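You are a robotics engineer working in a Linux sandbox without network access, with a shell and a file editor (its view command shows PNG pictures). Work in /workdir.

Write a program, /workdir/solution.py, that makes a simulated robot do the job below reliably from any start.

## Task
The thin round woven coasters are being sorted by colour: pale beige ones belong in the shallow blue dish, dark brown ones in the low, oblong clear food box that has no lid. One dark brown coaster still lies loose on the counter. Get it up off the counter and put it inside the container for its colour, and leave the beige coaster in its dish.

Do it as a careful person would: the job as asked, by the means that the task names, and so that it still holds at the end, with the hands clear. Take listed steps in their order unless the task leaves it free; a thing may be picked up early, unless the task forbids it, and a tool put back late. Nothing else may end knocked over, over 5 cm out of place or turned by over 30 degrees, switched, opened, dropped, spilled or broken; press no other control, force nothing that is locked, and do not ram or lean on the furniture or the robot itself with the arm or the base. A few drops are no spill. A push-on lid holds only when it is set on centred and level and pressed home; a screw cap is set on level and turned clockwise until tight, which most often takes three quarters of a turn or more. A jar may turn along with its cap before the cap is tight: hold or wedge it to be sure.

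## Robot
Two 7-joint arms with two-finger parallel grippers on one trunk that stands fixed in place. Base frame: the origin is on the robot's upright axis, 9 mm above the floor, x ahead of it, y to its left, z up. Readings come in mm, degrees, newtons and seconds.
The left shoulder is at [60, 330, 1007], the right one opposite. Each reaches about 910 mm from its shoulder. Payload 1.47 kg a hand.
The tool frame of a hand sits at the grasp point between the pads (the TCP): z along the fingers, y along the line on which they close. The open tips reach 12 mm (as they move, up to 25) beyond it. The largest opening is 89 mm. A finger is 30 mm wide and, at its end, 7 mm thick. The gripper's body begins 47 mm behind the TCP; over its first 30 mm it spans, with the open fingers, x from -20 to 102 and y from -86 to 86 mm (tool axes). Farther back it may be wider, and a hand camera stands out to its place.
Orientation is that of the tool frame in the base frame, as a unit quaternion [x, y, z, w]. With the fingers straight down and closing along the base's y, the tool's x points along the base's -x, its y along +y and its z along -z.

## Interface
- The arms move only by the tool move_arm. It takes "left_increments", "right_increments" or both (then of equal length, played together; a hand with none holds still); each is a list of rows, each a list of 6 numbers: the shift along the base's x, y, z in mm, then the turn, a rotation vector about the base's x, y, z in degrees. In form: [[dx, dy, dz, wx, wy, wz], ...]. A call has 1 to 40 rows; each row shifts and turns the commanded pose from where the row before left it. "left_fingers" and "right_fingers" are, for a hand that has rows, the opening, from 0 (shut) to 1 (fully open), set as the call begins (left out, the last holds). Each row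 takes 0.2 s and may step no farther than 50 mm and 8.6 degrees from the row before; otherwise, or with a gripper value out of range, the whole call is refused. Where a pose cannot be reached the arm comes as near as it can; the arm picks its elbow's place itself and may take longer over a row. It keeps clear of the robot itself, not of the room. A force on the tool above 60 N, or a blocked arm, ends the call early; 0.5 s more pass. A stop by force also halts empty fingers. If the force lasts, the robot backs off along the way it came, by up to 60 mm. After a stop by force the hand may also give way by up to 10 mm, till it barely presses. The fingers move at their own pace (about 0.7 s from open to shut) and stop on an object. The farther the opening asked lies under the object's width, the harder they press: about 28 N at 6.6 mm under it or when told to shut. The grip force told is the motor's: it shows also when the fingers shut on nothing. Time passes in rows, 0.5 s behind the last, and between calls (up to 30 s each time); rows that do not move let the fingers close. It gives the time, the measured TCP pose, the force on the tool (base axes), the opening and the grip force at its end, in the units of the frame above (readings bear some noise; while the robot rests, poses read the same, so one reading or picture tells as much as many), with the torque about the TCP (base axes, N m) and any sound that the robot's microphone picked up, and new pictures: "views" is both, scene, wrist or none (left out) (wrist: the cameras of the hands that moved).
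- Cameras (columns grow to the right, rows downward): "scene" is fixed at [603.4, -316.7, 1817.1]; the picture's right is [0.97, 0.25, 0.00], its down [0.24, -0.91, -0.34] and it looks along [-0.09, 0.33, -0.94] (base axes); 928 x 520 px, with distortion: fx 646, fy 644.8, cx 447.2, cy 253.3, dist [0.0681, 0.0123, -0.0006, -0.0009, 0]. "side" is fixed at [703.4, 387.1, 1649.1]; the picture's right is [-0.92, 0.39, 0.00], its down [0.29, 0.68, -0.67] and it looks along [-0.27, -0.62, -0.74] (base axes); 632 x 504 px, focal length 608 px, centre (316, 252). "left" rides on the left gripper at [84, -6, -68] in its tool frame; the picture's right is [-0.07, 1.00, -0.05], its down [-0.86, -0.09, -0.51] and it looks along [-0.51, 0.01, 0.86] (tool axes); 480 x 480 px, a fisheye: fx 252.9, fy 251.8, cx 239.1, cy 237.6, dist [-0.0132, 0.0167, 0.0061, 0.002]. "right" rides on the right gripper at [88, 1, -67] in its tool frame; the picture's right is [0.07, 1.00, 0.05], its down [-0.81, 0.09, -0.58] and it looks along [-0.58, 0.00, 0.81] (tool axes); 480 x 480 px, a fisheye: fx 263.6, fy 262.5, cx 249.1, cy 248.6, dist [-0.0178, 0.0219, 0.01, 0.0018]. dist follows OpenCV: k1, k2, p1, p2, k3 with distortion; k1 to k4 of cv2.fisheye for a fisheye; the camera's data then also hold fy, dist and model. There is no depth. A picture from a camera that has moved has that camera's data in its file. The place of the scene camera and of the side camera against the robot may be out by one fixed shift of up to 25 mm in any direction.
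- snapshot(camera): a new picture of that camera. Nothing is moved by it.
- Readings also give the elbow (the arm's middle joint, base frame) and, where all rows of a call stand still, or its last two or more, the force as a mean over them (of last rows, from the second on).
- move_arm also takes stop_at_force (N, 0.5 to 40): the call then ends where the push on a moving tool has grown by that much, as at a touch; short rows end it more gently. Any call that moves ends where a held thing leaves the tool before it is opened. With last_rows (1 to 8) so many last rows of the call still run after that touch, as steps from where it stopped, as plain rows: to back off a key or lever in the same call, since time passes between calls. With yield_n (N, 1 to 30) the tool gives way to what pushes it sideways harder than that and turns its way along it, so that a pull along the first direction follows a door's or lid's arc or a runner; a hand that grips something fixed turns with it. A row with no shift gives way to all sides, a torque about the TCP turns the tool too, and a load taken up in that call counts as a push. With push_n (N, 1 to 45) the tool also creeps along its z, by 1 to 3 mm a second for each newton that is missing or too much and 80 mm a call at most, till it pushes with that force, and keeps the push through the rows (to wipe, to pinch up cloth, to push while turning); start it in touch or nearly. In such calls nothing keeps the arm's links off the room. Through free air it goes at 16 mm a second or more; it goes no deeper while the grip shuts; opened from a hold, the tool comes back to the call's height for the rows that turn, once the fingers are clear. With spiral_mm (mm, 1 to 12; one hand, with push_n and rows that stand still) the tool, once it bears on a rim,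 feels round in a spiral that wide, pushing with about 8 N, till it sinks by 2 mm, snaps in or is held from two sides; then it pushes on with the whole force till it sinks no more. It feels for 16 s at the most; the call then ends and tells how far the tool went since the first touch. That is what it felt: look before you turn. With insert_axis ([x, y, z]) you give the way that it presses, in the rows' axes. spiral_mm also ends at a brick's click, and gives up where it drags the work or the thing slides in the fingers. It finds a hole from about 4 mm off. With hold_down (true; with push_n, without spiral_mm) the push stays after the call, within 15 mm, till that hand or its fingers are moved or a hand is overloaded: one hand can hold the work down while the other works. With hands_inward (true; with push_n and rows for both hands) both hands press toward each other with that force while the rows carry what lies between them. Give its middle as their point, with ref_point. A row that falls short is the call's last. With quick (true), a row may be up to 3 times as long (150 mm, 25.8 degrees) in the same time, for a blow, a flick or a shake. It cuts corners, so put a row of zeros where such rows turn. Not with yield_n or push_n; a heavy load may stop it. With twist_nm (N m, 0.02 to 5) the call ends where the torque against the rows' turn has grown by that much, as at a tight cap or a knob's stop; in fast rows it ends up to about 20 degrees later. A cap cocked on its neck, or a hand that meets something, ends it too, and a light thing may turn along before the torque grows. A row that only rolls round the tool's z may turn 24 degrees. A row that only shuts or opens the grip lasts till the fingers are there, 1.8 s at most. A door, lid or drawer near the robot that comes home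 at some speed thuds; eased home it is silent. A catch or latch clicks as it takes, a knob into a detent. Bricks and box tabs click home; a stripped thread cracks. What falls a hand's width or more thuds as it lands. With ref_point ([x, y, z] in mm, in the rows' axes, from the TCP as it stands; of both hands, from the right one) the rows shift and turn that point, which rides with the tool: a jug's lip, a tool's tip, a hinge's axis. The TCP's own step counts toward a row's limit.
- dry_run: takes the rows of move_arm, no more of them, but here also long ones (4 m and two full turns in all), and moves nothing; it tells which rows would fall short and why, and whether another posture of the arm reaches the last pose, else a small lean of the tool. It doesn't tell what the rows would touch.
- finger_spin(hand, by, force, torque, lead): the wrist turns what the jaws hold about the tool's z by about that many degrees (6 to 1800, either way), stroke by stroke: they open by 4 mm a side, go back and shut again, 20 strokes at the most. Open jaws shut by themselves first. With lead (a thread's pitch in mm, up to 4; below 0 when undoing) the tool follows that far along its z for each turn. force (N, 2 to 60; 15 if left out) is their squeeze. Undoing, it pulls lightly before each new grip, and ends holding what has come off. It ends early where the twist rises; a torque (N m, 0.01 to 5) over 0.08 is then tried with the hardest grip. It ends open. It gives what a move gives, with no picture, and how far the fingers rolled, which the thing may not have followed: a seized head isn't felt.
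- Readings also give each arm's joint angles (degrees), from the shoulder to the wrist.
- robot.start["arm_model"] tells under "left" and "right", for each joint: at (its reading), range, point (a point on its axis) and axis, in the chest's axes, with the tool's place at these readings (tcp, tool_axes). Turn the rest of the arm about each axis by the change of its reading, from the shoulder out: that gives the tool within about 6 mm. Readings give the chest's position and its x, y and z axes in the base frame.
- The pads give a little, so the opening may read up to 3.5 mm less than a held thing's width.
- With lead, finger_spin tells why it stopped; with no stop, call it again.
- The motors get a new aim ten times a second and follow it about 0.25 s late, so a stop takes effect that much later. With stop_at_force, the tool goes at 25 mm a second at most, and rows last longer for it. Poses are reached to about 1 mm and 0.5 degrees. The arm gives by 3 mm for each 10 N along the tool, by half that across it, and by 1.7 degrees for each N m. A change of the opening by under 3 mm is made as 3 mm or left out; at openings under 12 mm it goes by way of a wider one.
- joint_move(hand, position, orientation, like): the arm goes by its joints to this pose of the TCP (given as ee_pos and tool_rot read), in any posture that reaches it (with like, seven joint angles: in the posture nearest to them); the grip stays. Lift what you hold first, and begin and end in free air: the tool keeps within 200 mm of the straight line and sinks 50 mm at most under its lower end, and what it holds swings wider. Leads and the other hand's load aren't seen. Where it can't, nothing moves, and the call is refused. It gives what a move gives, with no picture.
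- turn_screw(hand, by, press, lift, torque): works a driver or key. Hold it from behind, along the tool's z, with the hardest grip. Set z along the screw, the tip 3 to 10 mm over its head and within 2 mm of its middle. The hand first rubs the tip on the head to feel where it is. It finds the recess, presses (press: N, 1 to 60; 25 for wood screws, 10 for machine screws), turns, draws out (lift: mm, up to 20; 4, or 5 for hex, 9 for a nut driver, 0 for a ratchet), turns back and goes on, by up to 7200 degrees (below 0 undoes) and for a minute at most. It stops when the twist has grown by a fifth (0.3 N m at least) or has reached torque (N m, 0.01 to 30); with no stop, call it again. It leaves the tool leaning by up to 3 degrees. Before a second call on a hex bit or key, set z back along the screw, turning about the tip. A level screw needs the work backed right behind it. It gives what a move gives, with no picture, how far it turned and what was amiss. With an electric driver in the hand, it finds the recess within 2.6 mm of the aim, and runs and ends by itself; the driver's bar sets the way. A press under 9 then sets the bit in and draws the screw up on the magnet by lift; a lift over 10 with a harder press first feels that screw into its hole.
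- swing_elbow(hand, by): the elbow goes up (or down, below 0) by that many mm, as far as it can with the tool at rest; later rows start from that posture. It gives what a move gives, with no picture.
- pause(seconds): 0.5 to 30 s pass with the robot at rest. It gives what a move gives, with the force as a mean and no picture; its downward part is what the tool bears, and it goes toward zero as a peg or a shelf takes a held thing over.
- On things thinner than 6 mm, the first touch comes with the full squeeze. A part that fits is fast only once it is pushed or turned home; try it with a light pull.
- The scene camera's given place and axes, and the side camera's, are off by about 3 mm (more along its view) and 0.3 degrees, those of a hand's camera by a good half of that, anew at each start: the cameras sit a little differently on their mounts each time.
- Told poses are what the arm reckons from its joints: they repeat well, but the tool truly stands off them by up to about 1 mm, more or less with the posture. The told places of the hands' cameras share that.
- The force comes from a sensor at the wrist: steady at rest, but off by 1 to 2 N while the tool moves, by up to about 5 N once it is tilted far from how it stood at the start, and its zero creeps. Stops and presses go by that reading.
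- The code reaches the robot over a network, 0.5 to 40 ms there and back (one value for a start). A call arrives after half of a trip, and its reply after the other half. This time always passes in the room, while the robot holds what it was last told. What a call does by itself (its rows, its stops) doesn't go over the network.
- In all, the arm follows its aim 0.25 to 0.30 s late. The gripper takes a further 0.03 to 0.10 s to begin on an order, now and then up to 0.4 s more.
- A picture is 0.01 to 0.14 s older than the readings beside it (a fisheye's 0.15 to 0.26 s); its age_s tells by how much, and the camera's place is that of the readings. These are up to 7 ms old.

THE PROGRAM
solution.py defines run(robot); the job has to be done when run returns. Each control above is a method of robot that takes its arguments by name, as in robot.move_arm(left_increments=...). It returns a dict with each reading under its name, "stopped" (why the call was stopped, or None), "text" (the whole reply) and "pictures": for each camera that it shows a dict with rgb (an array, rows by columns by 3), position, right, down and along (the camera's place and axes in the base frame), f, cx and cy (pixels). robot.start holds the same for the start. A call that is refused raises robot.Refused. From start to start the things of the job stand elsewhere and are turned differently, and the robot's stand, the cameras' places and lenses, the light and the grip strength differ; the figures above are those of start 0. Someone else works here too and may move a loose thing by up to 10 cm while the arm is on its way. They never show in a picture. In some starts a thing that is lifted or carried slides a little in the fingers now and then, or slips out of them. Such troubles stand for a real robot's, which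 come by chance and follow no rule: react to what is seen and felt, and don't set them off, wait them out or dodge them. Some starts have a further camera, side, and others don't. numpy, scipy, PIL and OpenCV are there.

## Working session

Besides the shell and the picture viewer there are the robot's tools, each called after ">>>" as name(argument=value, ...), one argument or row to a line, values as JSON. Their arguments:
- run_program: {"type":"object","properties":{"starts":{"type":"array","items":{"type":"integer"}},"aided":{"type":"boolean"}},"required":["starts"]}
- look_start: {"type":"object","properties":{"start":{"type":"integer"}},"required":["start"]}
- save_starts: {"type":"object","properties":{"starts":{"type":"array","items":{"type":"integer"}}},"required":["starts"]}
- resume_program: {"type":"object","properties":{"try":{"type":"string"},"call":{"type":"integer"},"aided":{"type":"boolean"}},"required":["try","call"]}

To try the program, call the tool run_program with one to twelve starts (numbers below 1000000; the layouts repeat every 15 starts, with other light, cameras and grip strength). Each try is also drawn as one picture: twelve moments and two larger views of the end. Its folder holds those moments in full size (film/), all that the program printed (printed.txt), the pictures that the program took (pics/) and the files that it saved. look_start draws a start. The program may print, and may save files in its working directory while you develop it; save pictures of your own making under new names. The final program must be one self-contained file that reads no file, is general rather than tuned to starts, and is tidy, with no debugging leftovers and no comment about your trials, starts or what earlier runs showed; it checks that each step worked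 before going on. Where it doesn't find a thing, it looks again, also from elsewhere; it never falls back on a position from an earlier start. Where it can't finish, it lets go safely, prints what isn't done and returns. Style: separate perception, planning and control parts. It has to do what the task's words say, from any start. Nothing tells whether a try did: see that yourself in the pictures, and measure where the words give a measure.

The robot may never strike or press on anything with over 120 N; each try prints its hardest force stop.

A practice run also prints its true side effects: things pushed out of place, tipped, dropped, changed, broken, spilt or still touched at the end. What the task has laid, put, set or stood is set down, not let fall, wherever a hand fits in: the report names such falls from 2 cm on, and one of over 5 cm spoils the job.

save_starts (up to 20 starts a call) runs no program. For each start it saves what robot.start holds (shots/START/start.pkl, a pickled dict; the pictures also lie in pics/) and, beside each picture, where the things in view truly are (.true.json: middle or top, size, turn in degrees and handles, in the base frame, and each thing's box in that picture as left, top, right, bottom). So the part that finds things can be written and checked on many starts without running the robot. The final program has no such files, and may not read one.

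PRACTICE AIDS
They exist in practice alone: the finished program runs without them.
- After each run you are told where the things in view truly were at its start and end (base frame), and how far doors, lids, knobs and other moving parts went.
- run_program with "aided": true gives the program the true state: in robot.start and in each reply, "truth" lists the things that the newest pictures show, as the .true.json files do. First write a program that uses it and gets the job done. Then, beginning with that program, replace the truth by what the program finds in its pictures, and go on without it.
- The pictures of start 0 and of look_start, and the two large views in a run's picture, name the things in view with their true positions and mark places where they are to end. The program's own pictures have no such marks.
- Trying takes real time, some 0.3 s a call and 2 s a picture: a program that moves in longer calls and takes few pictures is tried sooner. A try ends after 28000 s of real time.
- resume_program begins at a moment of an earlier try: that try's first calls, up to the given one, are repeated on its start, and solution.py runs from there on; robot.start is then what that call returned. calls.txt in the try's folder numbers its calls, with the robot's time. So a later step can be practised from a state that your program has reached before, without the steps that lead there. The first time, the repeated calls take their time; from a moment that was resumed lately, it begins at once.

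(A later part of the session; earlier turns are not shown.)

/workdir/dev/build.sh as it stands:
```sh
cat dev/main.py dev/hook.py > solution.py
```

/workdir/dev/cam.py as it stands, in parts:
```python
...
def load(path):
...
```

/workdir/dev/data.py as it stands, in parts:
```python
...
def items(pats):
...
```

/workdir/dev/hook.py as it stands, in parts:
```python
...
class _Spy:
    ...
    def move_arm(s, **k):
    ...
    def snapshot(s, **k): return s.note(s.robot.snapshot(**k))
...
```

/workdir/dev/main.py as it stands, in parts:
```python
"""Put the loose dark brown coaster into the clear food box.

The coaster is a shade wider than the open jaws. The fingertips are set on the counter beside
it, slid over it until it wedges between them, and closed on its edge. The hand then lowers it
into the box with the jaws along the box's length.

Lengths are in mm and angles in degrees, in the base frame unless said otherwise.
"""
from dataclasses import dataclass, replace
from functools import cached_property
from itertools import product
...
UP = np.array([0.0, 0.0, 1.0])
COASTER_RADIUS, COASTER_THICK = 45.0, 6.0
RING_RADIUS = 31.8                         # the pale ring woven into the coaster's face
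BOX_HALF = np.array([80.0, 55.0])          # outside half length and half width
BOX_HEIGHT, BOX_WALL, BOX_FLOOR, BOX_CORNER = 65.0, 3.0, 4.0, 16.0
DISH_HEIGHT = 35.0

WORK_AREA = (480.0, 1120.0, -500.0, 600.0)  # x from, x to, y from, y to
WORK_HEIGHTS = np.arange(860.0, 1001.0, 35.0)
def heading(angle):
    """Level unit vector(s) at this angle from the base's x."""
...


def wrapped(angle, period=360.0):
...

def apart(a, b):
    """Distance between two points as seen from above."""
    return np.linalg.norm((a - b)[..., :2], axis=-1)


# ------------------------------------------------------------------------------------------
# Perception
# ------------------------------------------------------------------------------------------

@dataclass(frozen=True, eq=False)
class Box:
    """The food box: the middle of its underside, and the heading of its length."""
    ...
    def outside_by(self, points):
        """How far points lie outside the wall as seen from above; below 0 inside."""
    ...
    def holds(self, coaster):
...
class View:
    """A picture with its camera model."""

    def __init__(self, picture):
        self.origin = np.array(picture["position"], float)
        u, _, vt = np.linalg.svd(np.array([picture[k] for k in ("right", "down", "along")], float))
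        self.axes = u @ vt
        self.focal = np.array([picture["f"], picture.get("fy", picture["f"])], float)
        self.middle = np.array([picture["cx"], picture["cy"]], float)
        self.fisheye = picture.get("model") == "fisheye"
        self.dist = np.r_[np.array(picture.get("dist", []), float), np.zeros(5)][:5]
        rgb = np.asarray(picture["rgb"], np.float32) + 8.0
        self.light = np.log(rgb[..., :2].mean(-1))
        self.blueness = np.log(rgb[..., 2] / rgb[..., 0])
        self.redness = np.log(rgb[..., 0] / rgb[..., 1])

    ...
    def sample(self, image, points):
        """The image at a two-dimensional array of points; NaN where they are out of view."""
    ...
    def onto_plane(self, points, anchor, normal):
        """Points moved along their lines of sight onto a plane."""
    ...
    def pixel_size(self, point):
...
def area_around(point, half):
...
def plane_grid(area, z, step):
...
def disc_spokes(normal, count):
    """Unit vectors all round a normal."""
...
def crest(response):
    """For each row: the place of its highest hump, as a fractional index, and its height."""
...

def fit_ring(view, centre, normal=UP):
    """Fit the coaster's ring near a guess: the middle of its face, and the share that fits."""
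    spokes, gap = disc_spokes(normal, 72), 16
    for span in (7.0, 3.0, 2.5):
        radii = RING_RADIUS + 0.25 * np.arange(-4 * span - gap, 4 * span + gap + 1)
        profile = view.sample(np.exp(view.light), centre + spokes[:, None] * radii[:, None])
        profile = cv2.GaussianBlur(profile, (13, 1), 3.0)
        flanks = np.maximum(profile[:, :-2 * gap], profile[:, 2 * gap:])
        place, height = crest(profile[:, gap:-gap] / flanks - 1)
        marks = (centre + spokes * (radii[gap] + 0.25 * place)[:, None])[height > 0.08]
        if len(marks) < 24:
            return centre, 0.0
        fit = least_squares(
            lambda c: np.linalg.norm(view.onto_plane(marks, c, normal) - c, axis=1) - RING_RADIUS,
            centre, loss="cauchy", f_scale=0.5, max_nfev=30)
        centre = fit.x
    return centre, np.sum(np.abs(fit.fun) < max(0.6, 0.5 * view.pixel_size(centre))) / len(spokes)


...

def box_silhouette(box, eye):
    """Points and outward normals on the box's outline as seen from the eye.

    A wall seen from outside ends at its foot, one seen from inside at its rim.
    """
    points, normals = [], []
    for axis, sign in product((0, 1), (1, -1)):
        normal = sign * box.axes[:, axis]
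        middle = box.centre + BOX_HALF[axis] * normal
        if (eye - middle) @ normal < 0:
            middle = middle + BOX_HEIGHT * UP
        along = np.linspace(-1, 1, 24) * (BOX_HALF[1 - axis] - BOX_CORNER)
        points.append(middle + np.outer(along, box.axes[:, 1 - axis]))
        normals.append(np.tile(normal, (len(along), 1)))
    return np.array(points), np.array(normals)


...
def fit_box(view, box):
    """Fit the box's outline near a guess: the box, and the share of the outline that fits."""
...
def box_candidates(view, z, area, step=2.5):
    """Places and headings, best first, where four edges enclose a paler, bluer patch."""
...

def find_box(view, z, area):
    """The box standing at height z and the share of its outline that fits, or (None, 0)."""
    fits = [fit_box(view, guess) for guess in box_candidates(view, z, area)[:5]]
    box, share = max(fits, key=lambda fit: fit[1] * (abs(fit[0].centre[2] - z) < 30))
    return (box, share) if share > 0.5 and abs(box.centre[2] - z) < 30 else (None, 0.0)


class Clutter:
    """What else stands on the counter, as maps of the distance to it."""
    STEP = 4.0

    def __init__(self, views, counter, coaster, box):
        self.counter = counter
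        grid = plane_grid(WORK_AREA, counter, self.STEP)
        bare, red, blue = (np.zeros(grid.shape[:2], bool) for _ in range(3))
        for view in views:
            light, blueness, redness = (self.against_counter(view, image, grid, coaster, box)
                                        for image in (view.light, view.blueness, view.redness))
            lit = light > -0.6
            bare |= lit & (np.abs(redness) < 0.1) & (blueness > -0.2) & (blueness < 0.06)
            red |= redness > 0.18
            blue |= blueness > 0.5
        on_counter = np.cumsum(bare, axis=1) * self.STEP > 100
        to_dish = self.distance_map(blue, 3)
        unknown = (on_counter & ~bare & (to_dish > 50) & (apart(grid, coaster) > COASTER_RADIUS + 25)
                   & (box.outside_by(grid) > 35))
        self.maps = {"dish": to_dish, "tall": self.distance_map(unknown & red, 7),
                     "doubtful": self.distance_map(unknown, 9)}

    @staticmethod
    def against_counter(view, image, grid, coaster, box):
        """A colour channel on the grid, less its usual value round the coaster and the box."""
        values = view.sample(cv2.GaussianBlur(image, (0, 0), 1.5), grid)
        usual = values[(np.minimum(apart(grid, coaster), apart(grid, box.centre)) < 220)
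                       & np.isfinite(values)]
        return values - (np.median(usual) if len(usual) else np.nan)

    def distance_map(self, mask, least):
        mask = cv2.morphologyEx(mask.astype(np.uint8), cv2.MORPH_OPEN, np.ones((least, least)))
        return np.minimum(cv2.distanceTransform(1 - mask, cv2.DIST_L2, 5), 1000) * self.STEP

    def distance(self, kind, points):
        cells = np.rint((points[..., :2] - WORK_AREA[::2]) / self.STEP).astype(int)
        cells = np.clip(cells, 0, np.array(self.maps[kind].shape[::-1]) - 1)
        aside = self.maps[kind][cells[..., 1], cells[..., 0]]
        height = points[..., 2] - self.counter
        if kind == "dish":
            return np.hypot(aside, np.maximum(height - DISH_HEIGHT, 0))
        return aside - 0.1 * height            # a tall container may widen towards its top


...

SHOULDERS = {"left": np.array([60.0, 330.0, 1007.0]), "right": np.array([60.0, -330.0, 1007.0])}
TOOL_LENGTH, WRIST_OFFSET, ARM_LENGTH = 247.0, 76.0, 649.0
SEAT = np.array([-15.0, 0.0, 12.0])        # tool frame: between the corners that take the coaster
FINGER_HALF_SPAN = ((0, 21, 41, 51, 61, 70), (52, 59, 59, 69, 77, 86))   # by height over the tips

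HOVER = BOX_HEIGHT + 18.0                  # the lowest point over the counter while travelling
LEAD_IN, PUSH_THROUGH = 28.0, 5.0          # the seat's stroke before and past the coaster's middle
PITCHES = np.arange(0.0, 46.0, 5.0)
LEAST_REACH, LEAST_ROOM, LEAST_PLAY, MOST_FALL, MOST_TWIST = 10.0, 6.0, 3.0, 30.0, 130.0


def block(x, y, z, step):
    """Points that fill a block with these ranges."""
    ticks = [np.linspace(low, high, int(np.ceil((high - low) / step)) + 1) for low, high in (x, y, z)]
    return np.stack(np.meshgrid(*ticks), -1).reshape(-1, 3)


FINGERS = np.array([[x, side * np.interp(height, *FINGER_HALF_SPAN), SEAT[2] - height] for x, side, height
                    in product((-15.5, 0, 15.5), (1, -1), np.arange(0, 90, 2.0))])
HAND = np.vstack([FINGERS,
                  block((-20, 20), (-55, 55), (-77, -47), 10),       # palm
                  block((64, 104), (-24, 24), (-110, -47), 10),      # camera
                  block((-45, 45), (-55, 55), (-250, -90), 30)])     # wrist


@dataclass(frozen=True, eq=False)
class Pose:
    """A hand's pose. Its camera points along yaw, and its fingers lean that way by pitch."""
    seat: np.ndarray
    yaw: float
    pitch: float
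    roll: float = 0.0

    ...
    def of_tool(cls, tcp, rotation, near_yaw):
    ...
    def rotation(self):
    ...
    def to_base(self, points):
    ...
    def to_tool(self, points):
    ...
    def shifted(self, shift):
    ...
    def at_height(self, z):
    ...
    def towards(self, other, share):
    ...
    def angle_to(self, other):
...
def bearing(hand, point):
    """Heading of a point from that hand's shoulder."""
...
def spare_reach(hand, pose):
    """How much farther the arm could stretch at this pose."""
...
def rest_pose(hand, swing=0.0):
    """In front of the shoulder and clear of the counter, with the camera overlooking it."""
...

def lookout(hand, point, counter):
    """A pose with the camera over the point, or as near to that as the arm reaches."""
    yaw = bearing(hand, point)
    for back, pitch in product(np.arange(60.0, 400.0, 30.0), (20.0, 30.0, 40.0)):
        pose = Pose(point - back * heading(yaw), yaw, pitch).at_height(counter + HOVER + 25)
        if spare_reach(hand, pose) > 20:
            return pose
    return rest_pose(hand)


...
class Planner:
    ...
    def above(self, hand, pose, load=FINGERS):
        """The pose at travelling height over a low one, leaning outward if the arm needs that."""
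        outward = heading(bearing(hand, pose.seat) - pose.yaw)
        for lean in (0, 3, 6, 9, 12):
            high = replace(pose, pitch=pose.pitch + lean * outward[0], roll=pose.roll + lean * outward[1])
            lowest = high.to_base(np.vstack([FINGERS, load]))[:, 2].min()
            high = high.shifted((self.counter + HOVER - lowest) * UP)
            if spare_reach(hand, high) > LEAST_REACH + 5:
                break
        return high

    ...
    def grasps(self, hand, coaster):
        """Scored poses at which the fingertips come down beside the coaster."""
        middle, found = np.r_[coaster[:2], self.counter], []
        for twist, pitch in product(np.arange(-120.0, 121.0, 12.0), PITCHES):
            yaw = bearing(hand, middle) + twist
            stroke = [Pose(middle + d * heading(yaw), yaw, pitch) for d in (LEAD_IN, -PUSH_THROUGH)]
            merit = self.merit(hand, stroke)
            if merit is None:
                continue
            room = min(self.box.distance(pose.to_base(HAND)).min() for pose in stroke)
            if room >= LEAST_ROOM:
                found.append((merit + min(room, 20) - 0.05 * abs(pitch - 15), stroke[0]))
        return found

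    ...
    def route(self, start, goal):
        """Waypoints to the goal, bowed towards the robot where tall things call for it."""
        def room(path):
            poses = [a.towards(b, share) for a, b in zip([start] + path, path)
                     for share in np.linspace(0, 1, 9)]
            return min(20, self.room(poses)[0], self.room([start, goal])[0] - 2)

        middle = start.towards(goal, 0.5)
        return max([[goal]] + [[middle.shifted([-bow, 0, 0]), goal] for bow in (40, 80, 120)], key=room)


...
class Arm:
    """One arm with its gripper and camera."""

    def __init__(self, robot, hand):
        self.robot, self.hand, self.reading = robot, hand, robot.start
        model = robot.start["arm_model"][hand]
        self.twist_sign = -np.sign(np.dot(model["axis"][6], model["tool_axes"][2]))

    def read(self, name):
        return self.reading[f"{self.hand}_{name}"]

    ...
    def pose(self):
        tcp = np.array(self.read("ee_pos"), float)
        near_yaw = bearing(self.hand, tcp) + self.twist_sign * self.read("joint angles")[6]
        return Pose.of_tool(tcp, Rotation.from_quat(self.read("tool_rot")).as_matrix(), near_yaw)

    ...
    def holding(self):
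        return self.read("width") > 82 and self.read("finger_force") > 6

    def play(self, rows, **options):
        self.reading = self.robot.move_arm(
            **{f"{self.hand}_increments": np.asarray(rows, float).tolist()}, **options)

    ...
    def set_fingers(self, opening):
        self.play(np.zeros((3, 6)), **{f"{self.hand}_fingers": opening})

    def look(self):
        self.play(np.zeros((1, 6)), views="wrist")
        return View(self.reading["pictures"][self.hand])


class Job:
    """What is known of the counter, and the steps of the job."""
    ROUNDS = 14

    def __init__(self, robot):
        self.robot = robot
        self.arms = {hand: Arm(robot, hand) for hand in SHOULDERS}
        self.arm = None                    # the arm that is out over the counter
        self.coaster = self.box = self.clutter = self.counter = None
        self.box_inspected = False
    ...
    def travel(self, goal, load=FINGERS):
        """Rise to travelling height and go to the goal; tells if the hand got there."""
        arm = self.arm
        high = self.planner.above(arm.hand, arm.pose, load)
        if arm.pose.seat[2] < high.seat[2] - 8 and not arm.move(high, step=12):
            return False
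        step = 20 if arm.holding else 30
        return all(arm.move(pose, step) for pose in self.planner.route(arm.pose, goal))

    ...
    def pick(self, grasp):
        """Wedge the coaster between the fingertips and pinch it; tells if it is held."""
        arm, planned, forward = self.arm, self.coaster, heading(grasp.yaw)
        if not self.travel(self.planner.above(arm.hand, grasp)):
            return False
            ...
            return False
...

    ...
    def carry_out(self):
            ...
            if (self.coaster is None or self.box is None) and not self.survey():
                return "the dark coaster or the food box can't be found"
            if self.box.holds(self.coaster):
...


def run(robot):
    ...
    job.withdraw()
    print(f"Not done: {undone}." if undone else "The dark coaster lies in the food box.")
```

View /workdir/dev/v.png

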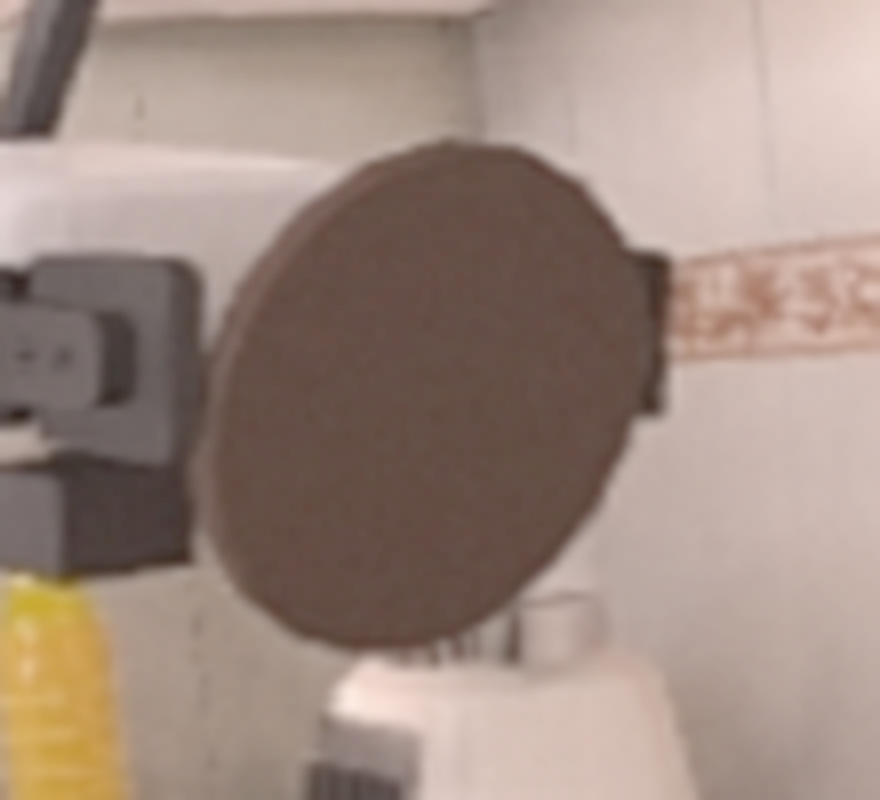

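```bash
cd /workdir && cp dev/main.py dev/main_v1.py && python3 - <<'EOF'
src = open('dev/main.py').read()
def cut(a, b):
    i = src.index(a); j = src.index(b, i); return i, j
def swap(a, b, new):
    global src
    i, j = cut(a, b); src = src[:i] + new + src[j:]

swap('"""Put the loose', 'from dataclasses', '''"""Put the loose dark brown coaster into the clear food box.

The coaster is a shade wider than the open jaws. The fingertips are set on the counter beside
it, slid over it until it wedges between them, and closed on its edge. The hand then lowers it
into the box with the jaws along the box's length. A coaster that lies too close to something
else for that grasp is first slid into the open under the shut fingertips.

Lengths are in mm and angles in degrees, in the base frame unless said otherwise.
"""
''')
src = src.replace("RING_RADIUS = 31.8                         # the pale ring woven into the coaster's face",
                  "RING_RADIUS = 31.8                         # the pale ring on the coaster's front; its back is plain")
src = src.replace('DISH_HEIGHT = 35.0', 'DISH_HEIGHT = 30.0')
src = src.replace('''    return np.linalg.norm((a - b)[..., :2], axis=-1)
''', '''    return np.linalg.norm((a - b)[..., :2], axis=-1)


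def best(scored):
    """Of pairs of a score and an option, the option that scores highest; None if there is none."""
    return max(scored, key=lambda pair: pair[0], default=(0, None))[1]
''')
src = src.replace('''    def __init__(self, picture):
        self.origin = np.array(picture["position"], float)
''', '''    def __init__(self, picture, correction=0.0):
        self.origin = np.array(picture["position"], float) + correction
''')

swap('def fit_ring(', 'def box_silhouette', '''def fit_coaster(view, centre, normal, ringed):
    """Fit the coaster near a guess, by its ring or by its dark outline.

    Gives the middle of its upper face, and the share of the circle that fits.
    """
    spokes = disc_spokes(normal, 72)
    radius, gap, thick = (RING_RADIUS, 16, 0.0) if ringed else (COASTER_RADIUS, 5, COASTER_THICK)
    sunk = thick * np.outer(spokes @ (view.origin - centre) > radius, normal)   # the near, lower edge
    for span in (7.0, 3.0, 2.5):
        radii = radius + 0.25 * np.arange(-4 * span - gap, 4 * span + gap + 1)
        lines = (centre - sunk)[:, None] + spokes[:, None] * radii[:, None]
        profile = cv2.GaussianBlur(view.sample(np.exp(view.light), lines), (13, 1), 3.0)
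        inner, outer = profile[:, :-2 * gap], profile[:, 2 * gap:]
        if ringed:
            place, height = crest(profile[:, gap:-gap] / np.maximum(inner, outer) - 1)
        else:
            place, height = crest((outer - inner) / outer[:, -1:] * (inner[:, :1] < 0.7 * outer[:, -1:]))
        seen = height > 0.08
        if seen.sum() < 24:
            return centre, 0.0
        marks = (centre - sunk + spokes * (radii[gap] + 0.25 * place)[:, None])[seen]

        def misfit(middle):
            anchors = middle - sunk[seen]
            return np.linalg.norm(view.onto_plane(marks, anchors, normal) - anchors, axis=1) - radius

        fit = least_squares(misfit, centre, loss="cauchy", f_scale=0.5, max_nfev=30)
        centre = fit.x
    return centre, np.sum(np.abs(fit.fun) < max(0.6, 0.5 * view.pixel_size(centre))) / len(spokes)


def coaster_candidates(view, z, area, ringed, step=2.0):
    """Scored places on a level plane that look like a dark disc, with a pale ring or without."""
    r = np.hypot(*np.meshgrid(*[np.arange(-52, 52.1, step)] * 2))
    disc = r < 52
    template = 0.6 * (r > COASTER_RADIUS) + ringed * np.exp(-0.5 * ((r - RING_RADIUS) / 2.5) ** 2)
    template = ((template - template[disc].mean()) * disc).astype(np.float32)
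    window = (disc / disc.sum()).astype(np.float32)
    grid = plane_grid(area, z, step)
    image = np.nan_to_num(view.sample(view.light, grid) - np.median(view.light))
    image = cv2.GaussianBlur(image, (0, 0), 0.8)
    variance = cv2.filter2D(image * image, -1, window) - cv2.filter2D(image, -1, window) ** 2
    score = cv2.filter2D(image, -1, template) / np.sqrt(
        (np.maximum(variance, 0) + 0.005) * disc.sum() * (template ** 2).sum())
    peaks = (score == cv2.dilate(score, np.ones((15, 15)))) & (score > (0.35 if ringed else 0.6))
    return list(zip(score[peaks], grid[peaks]))


def find_coaster(views, heights, area):
    """The middle of the dark coaster's upper face, or None."""
    for ringed, view in product((True, False), views):
        candidates = [c for z in heights for c in coaster_candidates(view, z, area, ringed)]
        for _, guess in sorted(candidates, key=lambda c: -c[0])[:5]:
            centre, share = fit_coaster(view, guess, UP, ringed)
            if share > 0.6:
                return centre
    return None


def track_coaster(view, centre, normals):
    """The coaster's face and whichever of these normals fits best near a guess, or None."""
    for ringed in (True, False):
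        fits = [(*fit_coaster(view, centre, normal, ringed), normal) for normal in normals]
        found = best((share, (face, normal)) for face, share, normal in fits if share > 0.5)
        if found:
            return found
    return None


''')

swap('def find_box(', 'class Clutter', '''def find_box(view, z, area):
    """The share of its outline that fits and the box standing at about height z, or (0, None)."""
    fits = [fit_box(view, guess) for guess in box_candidates(view, z, area)[:5]]
    return max(((share, box) for box, share in fits if share > 0.5 and abs(box.centre[2] - z) < 30),
               key=lambda fit: fit[0], default=(0.0, None))


def agreed_box(sightings):
    """Of what find_box gave for several views, the box that they support most, or None."""
    found = [(share, box) for share, box in sightings if box]
    return best((share + sum(vote for vote, other in found if apart(other.centre, box.centre) < 45), box)
                for share, box in found)


''')

swap('class Clutter', '# ---------', '''class Clutter:
    """What else stands on the counter, as maps of the distance to it."""
    STEP = 4.0

    def __init__(self, views, box, coaster):
        self.counter = box.centre[2]
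        grid = plane_grid(WORK_AREA, self.counter, self.STEP)
        coaster = box.centre if coaster is None else coaster
        nearby = np.minimum(apart(grid, coaster), apart(grid, box.centre)) < 220
        bare, red, blue = (np.zeros(grid.shape[:2], bool) for _ in range(3))
        for view in views:
            light, blueness, redness = (self.against_counter(view, image, grid, nearby)
                                        for image in (view.light, view.blueness, view.redness))
            bare |= (light > -0.6) & (np.abs(redness) < 0.1) & (blueness > -0.2) & (blueness < 0.06)
            red |= redness > 0.18
            blue |= self.against_counter(view, view.blueness, grid + 0.9 * DISH_HEIGHT * UP, nearby) > 0.5
        on_counter = np.cumsum(bare, axis=1) * self.STEP > 100
        to_dish = self.distance_map(blue, 3)
        unknown = (on_counter & ~bare & (to_dish > 50) & (apart(grid, coaster) > COASTER_RADIUS + 25)
                   & (box.outside_by(grid) > 35))
        self.maps = {"dish": to_dish, "tall": self.distance_map(unknown & red, 7),
                     "doubtful": self.distance_map(unknown, 9)}

    @staticmethod
    def against_counter(view, image, grid, nearby):
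        """A colour channel on the grid, less its usual value on the nearby counter."""
        values = view.sample(cv2.GaussianBlur(image, (0, 0), 1.5), grid)
        usual = values[nearby & np.isfinite(values)]
        return values - (np.median(usual) if len(usual) else np.nan)

    def distance_map(self, mask, least):
        mask = cv2.morphologyEx(mask.astype(np.uint8), cv2.MORPH_OPEN, np.ones((least, least)))
        return np.minimum(cv2.distanceTransform(1 - mask, cv2.DIST_L2, 5), 1000) * self.STEP

    def distance(self, kind, points):
        cells = np.rint((points[..., :2] - WORK_AREA[::2]) / self.STEP).astype(int)
        cells = np.clip(cells, 0, np.array(self.maps[kind].shape[::-1]) - 1)
        aside = self.maps[kind][cells[..., 1], cells[..., 0]]
        height = points[..., 2] - self.counter
        if kind == "dish":
            return np.hypot(aside, np.maximum(height - DISH_HEIGHT - 5, 0))
        return aside - 0.12 * height           # a tall container may widen towards its top


''')

i = src.index('SHOULDERS = {')
pose_i, pose_j = cut('@dataclass(frozen=True, eq=False)\nclass Pose', 'def lookout(')
pose_part = src[pose_i:pose_j]
src = src[:i] + '''SHOULDERS = {"left": np.array([60.0, 330.0, 1007.0]), "right": np.array([60.0, -330.0, 1007.0])}
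TOOL_LENGTH, WRIST_OFFSET, ARM_LENGTH = 247.0, 76.0, 649.0
SEAT = np.array([-15.0, 0.0, 12.0])        # tool frame: between the corners that take the coaster
SHUT_GROWTH = 13.0                         # how much farther the tips reach when they are shut

HOVER = BOX_HEIGHT + 18.0                  # the lowest point over the counter while travelling
LEAD_IN, PUSH_THROUGH = 32.0, 6.0          # the seat's stroke before and past the coaster's middle
DRAG_LENGTH = 70.0
PITCHES = np.arange(0.0, 46.0, 5.0)
LEAST_REACH, LEAST_ROOM, LEAST_PLAY, MOST_FALL, MOST_TWIST = 10.0, 6.0, 3.0, 30.0, 130.0


def block(x, y, z, step):
    """Points that fill a block with these ranges."""
    ticks = [np.linspace(low, high, int(np.ceil((high - low) / step)) + 1) for low, high in (x, y, z)]
    return np.stack(np.meshgrid(*ticks), -1).reshape(-1, 3)


def finger_backs(tip, heights, half_spans):
    """Points on the outside of both fingers, from half their span at heights over the tips."""
    return np.array([[x, side * np.interp(height, heights, half_spans), tip - height]
                     for x, side, height in product((-15.5, 0, 15.5), (1, -1), np.arange(0, 90, 2.0))])


OPEN_FINGERS = finger_backs(SEAT[2], (0, 21, 41, 51, 61, 70), (52, 59, 59, 69, 77, 86))
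SHUT_FINGERS = finger_backs(SEAT[2] + SHUT_GROWTH, (0, 35, 70), (10, 20, 55))
BODY = np.vstack([block((-20, 20), (-55, 55), (-77, -47), 10),       # palm
                  block((64, 104), (-24, 24), (-110, -47), 10),      # camera
                  block((-45, 45), (-55, 55), (-250, -90), 30)])     # wrist


''' + pose_part + open('/dev/stdin').read() if False else src[:i] + '@@PLAN@@'
open('dev/_head.py', 'w').write(src.replace('@@PLAN@@', ''))
open('dev/_pose.py', 'w').write(pose_part)
EOF
cat > dev/_plan1.py <<'EOF'
SHOULDERS = {"left": np.array([60.0, 330.0, 1007.0]), "right": np.array([60.0, -330.0, 1007.0])}
TOOL_LENGTH, WRIST_OFFSET, ARM_LENGTH = 247.0, 76.0, 649.0
SEAT = np.array([-15.0, 0.0, 12.0])        # tool frame: between the corners that take the coaster
SHUT_GROWTH = 13.0                         # how much farther the tips reach when they are shut

HOVER = BOX_HEIGHT + 18.0                  # the lowest point over the counter while travelling
LEAD_IN, PUSH_THROUGH = 32.0, 6.0          # the seat's stroke before and past the coaster's middle
DRAG_LENGTH = 70.0
PITCHES = np.arange(0.0, 46.0, 5.0)
LEAST_REACH, LEAST_ROOM, LEAST_PLAY, MOST_FALL, MOST_TWIST = 10.0, 6.0, 3.0, 30.0, 130.0


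def block(x, y, z, step):
    """Points that fill a block with these ranges."""
    ticks = [np.linspace(low, high, int(np.ceil((high - low) / step)) + 1) for low, high in (x, y, z)]
    return np.stack(np.meshgrid(*ticks), -1).reshape(-1, 3)


def finger_backs(tip, heights, half_spans):
    """Points on the outside of both fingers, from half their span at heights over the tips."""
    return np.array([[x, side * np.interp(height, heights, half_spans), tip - height]
                     for x, side, height in product((-15.5, 0, 15.5), (1, -1), np.arange(0, 90, 2.0))])


OPEN_FINGERS = finger_backs(SEAT[2], (0, 21, 41, 51, 61, 70), (52, 59, 59, 69, 77, 86))
SHUT_FINGERS = finger_backs(SEAT[2] + SHUT_GROWTH, (0, 35, 70), (10, 20, 55))
BODY = np.vstack([block((-20, 20), (-55, 55), (-77, -47), 10),       # palm
                  block((64, 104), (-24, 24), (-110, -47), 10),      # camera
                  block((-45, 45), (-55, 55), (-250, -90), 30)])     # wrist


EOF
cat > dev/_plan2.py <<'EOF'
@dataclass(frozen=True, eq=False)
class Load:
    """The coaster as it sits in the fingers: its upper face's middle and normal in the tool frame."""
    face: np.ndarray
    normal: np.ndarray

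    @classmethod
    def taken_at(cls, grasp):
        face = grasp.seat - 5 * heading(grasp.yaw) + (COASTER_THICK - 1) * UP
        return cls(grasp.to_tool(face), UP @ grasp.rotation)

    @cached_property
    def front(self):
        """Points on the fingers and on both edges of the coaster."""
        edge = self.face + COASTER_RADIUS * disc_spokes(self.normal, 36)
        return np.vstack([OPEN_FINGERS, edge, edge - COASTER_THICK * self.normal])


@dataclass(frozen=True, eq=False)
class Planner:
    """Chooses poses and routes for one hand and one state of the counter."""
    hand: str
    front: np.ndarray                      # tool frame: points on the fingers and on what they hold
    box: Box
    clutter: Clutter
    counter: float
    misses: tuple                          # poses from which earlier attempts came to nothing

    def shape(self, poses):
        points = np.vstack([self.front, BODY])
        return np.vstack([pose.to_base(points) for pose in poses])

    def room(self, poses):
        """The hand's least distance from the clutter seen, and from what may be there."""
        points = self.shape(poses)
        dish, tall, doubtful = (self.clutter.distance(kind, points).min()
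                                for kind in ("dish", "tall", "doubtful"))
        return min(dish, tall), doubtful

    def above(self, pose):
        """The pose at travelling height over a low one, leaning outward if the arm needs that."""
        outward = heading(bearing(self.hand, pose.seat) - pose.yaw)
        for lean in (0, 3, 6, 9, 12):
            high = replace(pose, pitch=pose.pitch + lean * outward[0], roll=pose.roll + lean * outward[1])
            high = high.shifted((self.counter + HOVER - high.to_base(self.front)[:, 2].min()) * UP)
            if spare_reach(self.hand, high) > LEAST_REACH + 5:
                break
        return high

    def lookout(self, point, yaw=None):
        """A pose with the camera over the point, or as near to that as the arm can go."""
        facing = bearing(self.hand, point)
        yaw = facing if yaw is None else yaw
        for back, pitch in product(np.arange(0.0, 300.0, 20.0), (15.0, 25.0, 35.0)):
            seat = point - (100 - pitch) * heading(yaw) - back * heading(facing)
            pose = self.above(Pose(seat, yaw, pitch)).shifted(10 * UP)
            if spare_reach(self.hand, pose) > LEAST_REACH and self.room([pose])[0] > LEAST_ROOM:
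                return pose
        return rest_pose(self.hand)

    def route(self, start, goal):
        """Waypoints to the goal, bowed towards the robot where tall things call for it."""
        enough = min(20, self.room([start, goal])[0] - 2)

        def room(path):
            poses = [a.towards(b, share) for a, b in zip([start] + path, path)
                     for share in np.linspace(0, 1, 9)]
            return min(enough, self.room(poses)[0])

        middle = start.towards(goal, 0.5)
        return max([[goal]] + [[middle.shifted([-bow, 0, 0]), goal] for bow in (40, 80, 120)], key=room)

    def merit(self, poses):
        """How well the arm can work at these poses, coming from above; None if it can't."""
        first = poses[0]
        reach = min(spare_reach(self.hand, pose) for pose in poses)
        twist = abs(first.yaw - bearing(self.hand, first.seat))
        if reach < LEAST_REACH or twist > MOST_TWIST:
            return None
        room, doubtful = self.room(poses + [self.above(first)])
        if room < LEAST_ROOM:
            return None
        tried = sum(apart(miss.seat, first.seat) < 25 and miss.angle_to(first) < 20 for miss in self.misses)
        return min(room, 25) + 0.4 * min(doubtful, 20) + 0.1 * min(reach, 45) - 0.03 * twist - 12 * tried

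    def strokes(self, candidates):
        """Of pairs of poses low over the counter, those that keep clear of everything, scored."""
        for stroke in candidates:
            merit = self.merit(stroke)
            room = 0 if merit is None else self.box.distance(self.shape(stroke)).min()
            if room >= LEAST_ROOM:
                yield merit + min(room, 20) - 0.05 * abs(stroke[0].pitch - 15), stroke

    def grasps(self, coaster):
        """Scored poses at which the fingertips come down beside the coaster."""
        middle = np.r_[coaster[:2], self.counter]
        yaws = bearing(self.hand, middle) + np.arange(-120.0, 121.0, 12.0)
        strokes = ([Pose(middle + ahead * heading(yaw), yaw, pitch) for ahead in (LEAD_IN, -PUSH_THROUGH)]
                   for yaw, pitch in product(yaws, PITCHES))
        return [(score, stroke[0]) for score, stroke in self.strokes(strokes)]

    def lowered(self, pose, load):
        """Scored poses, turned like this one, with hand and coaster centred low in the box.

        The score weighs the play to the walls against the gap to the floor.
        """
        pose = replace(pose, seat=self.box.centre)
        everything = pose.to_base(np.vstack([load.front, BODY]))
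        local = (pose.to_base(load.front) - self.box.centre) @ self.box.axes
        for gap in np.arange(1.0, 20.0, 1.5):
            lift = BOX_FLOOR + gap - local[:, 2].min()
            fall = pose.to_base(load.face)[2] + lift - self.box.centre[2] - BOX_FLOOR - COASTER_THICK
            inside = local[local[:, 2] + lift < BOX_HEIGHT + 2, :2]
            shift = self.box.axes @ np.r_[-(inside.min(0) + inside.max(0)) / 2, lift]
            play = self.box.distance(everything + shift, hollow=True).min()
            if play >= LEAST_PLAY and fall <= MOST_FALL:
                yield min(play, 6.5) - 0.4 * fall, pose.shifted(shift)

    def releases(self, load=None):
        """Scored poses at which to let go in the box; the coaster is level unless its seat is given."""
        facing = bearing(self.hand, self.box.centre)
        for side, pitch, roll in product((90, -90), PITCHES, (0.0, 4.0, 8.0, 14.0, 20.0, 26.0)):
            twist = wrapped(self.box.yaw + side - facing)
            pose = Pose(self.box.centre, facing + twist, pitch, -np.sign(twist) * roll)
            if spare_reach(self.hand, pose) < LEAST_REACH or abs(twist) > MOST_TWIST:
                continue
            fit, low = max(self.lowered(pose, load or Load.taken_at(pose)),
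                           key=lambda pair: pair[0], default=(0, None))
            merit = self.merit([low]) if low else None
            if merit is not None:
                yield merit + 3 * fit, low

    def transfers(self, coaster):
        """Scored pairs of a grasp and a release that go together."""
        releases = list(self.releases())
        for (first, grasp), (second, release) in product(self.grasps(coaster) if releases else [], releases):
            tilt = abs(release.pitch - grasp.pitch)
            if tilt <= 20:
                yield first + second - 0.1 * tilt - 0.02 * abs(release.yaw - grasp.yaw), (grasp, release)

    def drags(self, coaster):
        """Scored pairs of poses between which the shut tips slide the coaster into the open."""
        middle = np.r_[coaster[:2], self.counter + COASTER_THICK]
        for way in heading(np.arange(0.0, 360.0, 20.0)):
            path = middle + np.outer(np.linspace(0, DRAG_LENGTH, 8), way)
            gaps = np.min([self.box.outside_by(path), self.clutter.distance("dish", path),
                           self.clutter.distance("tall", path)], axis=0) - COASTER_RADIUS
            keeps_on_counter = path[-1, 0] >= min(middle[0], self.box.centre[0] + 60) - 1
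            if gaps.min() < min(gaps[0] - 3, LEAST_ROOM) or not keeps_on_counter:
                continue
            gain = 2 * min(gaps[-1], 60) - 0.4 * apart(path[-1], self.box.centre)
            presses = (Pose(middle, bearing(self.hand, middle) + twist, pitch)
                       for twist, pitch in product(np.arange(-90.0, 91.0, 30.0), (15.0, 30.0, 45.0)))
            presses = (pose.shifted(-SHUT_GROWTH * pose.rotation[:, 2]) for pose in presses)
            for score, stroke in self.strokes([pose, pose.shifted(DRAG_LENGTH * way)] for pose in presses):
                yield gain + score, stroke


# ------------------------------------------------------------------------------------------
# Control
# ------------------------------------------------------------------------------------------

OPEN, PINCH, SHUT = 1.0, 0.88, 0.0         # finger openings


class Arm:
    """One arm with its gripper and camera."""

    def __init__(self, robot, hand):
        self.robot, self.hand, self.reading = robot, hand, robot.start
        model = robot.start["arm_model"][hand]
        self.twist_sign = -np.sign(np.dot(model["axis"][6], model["tool_axes"][2]))
        self.camera_correction = np.zeros(3)   # tool frame
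        self.load = None

    def read(self, name):
        return self.reading[f"{self.hand}_{name}"]

    @property
    def pose(self):
        tcp = np.array(self.read("ee_pos"), float)
        near_yaw = bearing(self.hand, tcp) + self.twist_sign * self.read("joint angles")[6]
        return Pose.of_tool(tcp, Rotation.from_quat(self.read("tool_rot")).as_matrix(), near_yaw)

    @property
    def holding(self):
        return self.read("width") > 82 and self.read("finger_force") > 6

    @property
    def front(self):
        if self.load:
            return self.load.front
        return OPEN_FINGERS if self.read("width") > 45 else SHUT_FINGERS

    def play(self, rows, **options):
        self.reading = self.robot.move_arm(
            **{f"{self.hand}_increments": np.asarray(rows, float).tolist()}, **options)

    def move(self, goal, step=30.0, **options):
        """Go straight to the goal, with these options of move_arm; tells if the hand got there."""
        start = self.pose
        turn = abs(goal.yaw - start.yaw) + abs(goal.pitch - start.pitch) + abs(goal.roll - start.roll)
        count = int(max(np.linalg.norm(goal.seat - start.seat) / step, turn / 8)) + 1
        poses = [start.towards(goal, share) for share in np.linspace(0, 1, count + 1)]
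        rows = [np.r_[b.tcp - a.tcp, Rotation.from_matrix(b.rotation @ a.rotation.T).as_rotvec(degrees=True)]
                for a, b in zip(poses, poses[1:])]
        for first in range(0, count, 40):
            self.play(rows[first:first + 40], **options)
            aim = poses[min(first + 40, count)]
            if (self.reading["stopped"] or np.linalg.norm(self.pose.seat - aim.seat) > 4
                    or self.pose.angle_to(aim) > 3):
                return False
        return True

    def touch_down(self, pose):
        """Come down onto a surface expected at this pose; tells if it was met within 12 mm of there."""
        return (self.move(pose.shifted(12 * UP), stop_at_force=4)
                and not self.move(pose.shifted(-12 * UP), step=2, stop_at_force=3))

    def set_fingers(self, opening):
        self.play(np.zeros((4, 6)), **{f"{self.hand}_fingers": opening})
        self.load = None

    def look(self):
        self.play(np.zeros((1, 6)), views="wrist")
        return View(self.reading["pictures"][self.hand], self.pose.rotation @ self.camera_correction)

    def correct_camera(self, view, error):
        """Take an error of measurement out of this view and out of all later ones."""
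        view.origin -= error
        self.camera_correction -= error @ self.pose.rotation

    def look_at_load(self):
        """See how the coaster sits in the fingers, where it can slide and tilt; gives the view."""
        view, pose = self.look(), self.pose
        jaw_line = pose.rotation[:, 1]
        tilts = Rotation.from_rotvec(np.outer((0, 5, -5, 11, -11, 18, -18, 26, -26), jaw_line), degrees=True)
        seen = track_coaster(view, pose.to_base(self.load.face), tilts.apply(pose.rotation @ self.load.normal))
        if seen:
            error = pose.to_tool(seen[0])[1] * jaw_line    # the jaws hold it truly centred
            self.correct_camera(view, error)
            self.load = Load(pose.to_tool(seen[0] - error), seen[1] @ pose.rotation)
        return view


class Job:
    """What is known of the counter, and the steps of the job."""
    ROUNDS, LOWERINGS = 12, 4

    def __init__(self, robot):
        self.robot = robot
        self.arms = {hand: Arm(robot, hand) for hand in SHOULDERS}
        self.arm = None                    # the arm that is out over the counter
        self.coaster = self.box = self.clutter = self.counter = None
        self.counter_felt = False
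        self.taken_at = None               # the pose at which the coaster was last pinched
        self.misses = ()

    # Planning and moving about

    def planner_for(self, hand, front):
        return Planner(hand, front, self.box, self.clutter, self.counter, self.misses)

    @property
    def planner(self):
        return self.planner_for(self.arm.hand, self.arm.front)

    def choose(self, method, front):
        """The best plan that a planner's method makes for either hand, whose arm is taken into use."""
        choice = best((score + 6 * (arm is self.arm), (hand, plan)) for hand, arm in self.arms.items()
                      for score, plan in method(self.planner_for(hand, front), self.coaster))
        if choice is None:
            return None
        self.use(choice[0])
        return choice[1]

    def rise(self):
        high = self.planner.above(self.arm.pose)
        return self.arm.pose.seat[2] > high.seat[2] - 8 or self.arm.move(high, step=12)

    def travel(self, goal):
        """Rise to travelling height and go to the goal; tells if the hand got there."""
        step = 20 if self.arm.load else 30
        return self.rise() and all(self.arm.move(pose, step)
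                                   for pose in self.planner.route(self.arm.pose, goal))

    def withdraw(self):
        if self.arm:
            self.travel(rest_pose(self.arm.hand))
        self.arm = None

    def use(self, hand):
        if self.arm is not self.arms[hand]:
            self.withdraw()
            self.arm = self.arms[hand]

    # Looking

    def overviews(self, swing):
        """Views of the whole counter: from both hands, drawn back, and from the fixed cameras."""
        self.withdraw()
        for hand, arm in self.arms.items():
            arm.move(rest_pose(hand, swing))
        return [arm.look() for arm in self.arms.values()] + [
            View(self.robot.snapshot(camera=name)["pictures"][name])
            for name in ("scene", "side") if name in self.robot.start["pictures"]]

    def survey(self, swing):
        """Find both things from afar, measure them from close by and map what stands round them."""
        views = self.overviews(swing)
        heights = self.counter + np.array([8.0, 45.0]) if self.counter_felt else WORK_HEIGHTS
        self.coaster = find_coaster(views, heights, WORK_AREA)
        if not self.counter_felt:
            if self.coaster is None:
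                return False
            self.counter = self.coaster[2] - COASTER_THICK
        sightings = [find_box(view, self.counter, WORK_AREA) for view in views]
        self.box = agreed_box(sightings)
        if self.box is None:
            return False
        self.clutter = Clutter(views[:3], self.box, self.coaster)
        places = np.array([self.box.centre, self.box.centre if self.coaster is None else self.coaster])
        self.use(min(SHOULDERS, key=lambda hand: apart(places, SHOULDERS[hand]).max()))
        self.measure_box(self.look_over(places[0]))
        if self.box is None:
            return False
        self.spot_coaster(self.look_over(places[1]), places[1])
        scene, (_, in_scene) = views[2], sightings[2]
        if in_scene and apart(in_scene.centre, self.box.centre) < 45:
            scene.origin += self.box.centre - in_scene.centre
        self.clutter = Clutter(views[:3], self.box, None if self.coaster is None else places[1])
        return self.coaster is not None

    def look_over(self, point):
        self.travel(self.planner.lookout(point))
        return self.arm.look()

    def spot_coaster(self, view, near):
        self.coaster = find_coaster([view], self.counter + np.array([8.0, 35.0]), area_around(near, 220))

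    def measure_box(self, view):
        _, box = find_box(view, self.counter, area_around(self.box.centre, 130))
        if box and not self.counter_felt:
            self.counter = box.centre[2]
        self.box = box and replace(box, centre=np.r_[box.centre[:2], self.counter])

    # Handling

    def approach(self, pose):
        """Hover over a pose at the coaster and look.

        Gives the pose fitted to what is seen, or None if the coaster doesn't lie as planned.
        """
        planned = self.coaster
        if not self.travel(self.planner.above(pose)):
            self.misses += (pose,)
            return None
        self.spot_coaster(self.arm.look(), planned)
        if self.coaster is None or apart(self.coaster, planned) > 8 or self.coaster[2] > self.counter + 22:
            return None
        return pose.shifted((self.coaster - planned) * [1, 1, 0])

    def pick(self, grasp):
        """Wedge the coaster between the fingertips and pinch it; tells if it is held."""
        arm = self.arm
        if not arm.touch_down(grasp):
            return False
        view, touch = arm.look(), arm.pose
        face, _ = track_coaster(view, self.coaster, [UP]) or (None, None)
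        if face is None or apart(face, self.coaster) > 7 or abs(face[2] - COASTER_THICK - touch.seat[2]) > 10:
            return False
        self.counter, self.counter_felt = touch.seat[2], True
        arm.correct_camera(view, (face[2] - COASTER_THICK - self.counter) * UP)
        wedged = replace(grasp, seat=face - PUSH_THROUGH * heading(grasp.yaw)).at_height(self.counter + 0.9)
        if not (arm.move(touch.shifted(0.9 * UP)) and arm.move(wedged, step=4)):
            return False
        arm.set_fingers(PINCH)
        if arm.holding:
            arm.load, self.taken_at = Load.taken_at(grasp), wedged
        return arm.holding

    def place(self, release):
        """Carry the coaster to the box, line it up by sight and lower it; tells if it is down there."""
        arm = self.arm
        for _ in range(self.LOWERINGS):
            expected = self.box.centre
            if not (self.travel(self.planner.lookout(expected, release.yaw)) and arm.holding):
                return False
            self.measure_box(arm.look_at_load())
            release = self.box and best((score - 0.05 * abs(pose.yaw - arm.pose.yaw), pose)
                                        for score, pose in self.planner.releases(arm.load))
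            if release is None:
                return False
            if apart(self.box.centre, expected) > 25 or abs(release.yaw - arm.pose.yaw) > 30:
                continue
            if not (self.travel(self.planner.above(release)) and arm.holding):
                return False
            arm.look_at_load()
            low = best(self.planner.lowered(release, arm.load))
            if low and arm.move(self.planner.above(low), step=10):
                arm.move(low, stop_at_force=4)
                if arm.pose.seat[2] < low.seat[2] + 8:
                    return True
        return False

    def put_back(self):
        """Set the coaster down where it was taken, if it is still held, and open the hand."""
        arm = self.arm
        if arm.holding and self.taken_at and self.travel(self.planner.above(self.taken_at)):
            arm.touch_down(self.taken_at)
        elif arm.holding:
            arm.move(arm.pose.at_height(self.counter), stop_at_force=3)
        arm.set_fingers(OPEN)

    def transfer(self, grasp, release):
        """Take the coaster to the box, then see where it lies."""
        grasp = self.approach(grasp)
        if grasp is None:
            return
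        if self.pick(grasp) and self.place(release):
            self.arm.set_fingers(OPEN)
            near = self.box.centre
            view = self.look_over(near)
            self.measure_box(view)
        else:
            self.misses += (grasp,)
            self.put_back()
            near = self.arm.pose.seat
            view = self.look_over(near)
        self.spot_coaster(view, near)

    def drag(self, start, end):
        """Slide the coaster under the shut fingertips, then see where it lies."""
        arm = self.arm
        self.travel(self.planner.lookout(self.coaster))
        arm.set_fingers(SHUT)
        press = self.approach(start)
        if press and arm.touch_down(press):
            arm.move(arm.pose.shifted(end.seat - start.seat), step=6, push_n=5)
        self.misses += (start,)
        self.travel(self.planner_for(arm.hand, OPEN_FINGERS).lookout(end.seat).shifted(SHUT_GROWTH * UP))
        arm.set_fingers(OPEN)
        self.spot_coaster(arm.look(), end.seat)

    def carry_out(self):
        """Do the job; gives the reason why it isn't done, or None."""
        for rounds_left in reversed(range(self.ROUNDS)):
            if (self.coaster is None or self.box is None) and not any(map(self.survey, (0.0, 20.0, -20.0))):
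                return "the dark coaster or the food box can't be found"
            if self.box.holds(self.coaster):
                return None
            if not rounds_left:
                return "every attempt has failed"
            if plan := self.choose(Planner.transfers, OPEN_FINGERS):
                self.transfer(*plan)
            elif plan := self.choose(Planner.drags, SHUT_FINGERS):
                self.drag(*plan)
            else:
                return "neither hand has room to get at the coaster"

    def finish(self):
        if self.arm and self.arm.holding:
            self.put_back()
        self.withdraw()


def run(robot):
    job = Job(robot)
    try:
        reason = job.carry_out()
    except robot.Refused as refusal:
        reason = f"the robot refused a call ({refusal})"
    job.finish()
    if reason:
        print(f"Not done: the dark coaster wasn't seen to lie in the food box, as {reason}.")
    else:
        print("The dark coaster lies in the food box.")
EOF
cat dev/_head.py dev/_plan1.py dev/_pose.py dev/_plan2.py > dev/main.py && rm dev/_*.py && python3 -c "import sys; sys.path.insert(0,'dev'); import main" && wc -l dev/main.py && awk 'length>110' dev/main.py
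```

```text
943 dev/main.py
        seen = track_coaster(view, pose.to_base(self.load.face), tilts.apply(pose.rotation @ self.load.normal))
```

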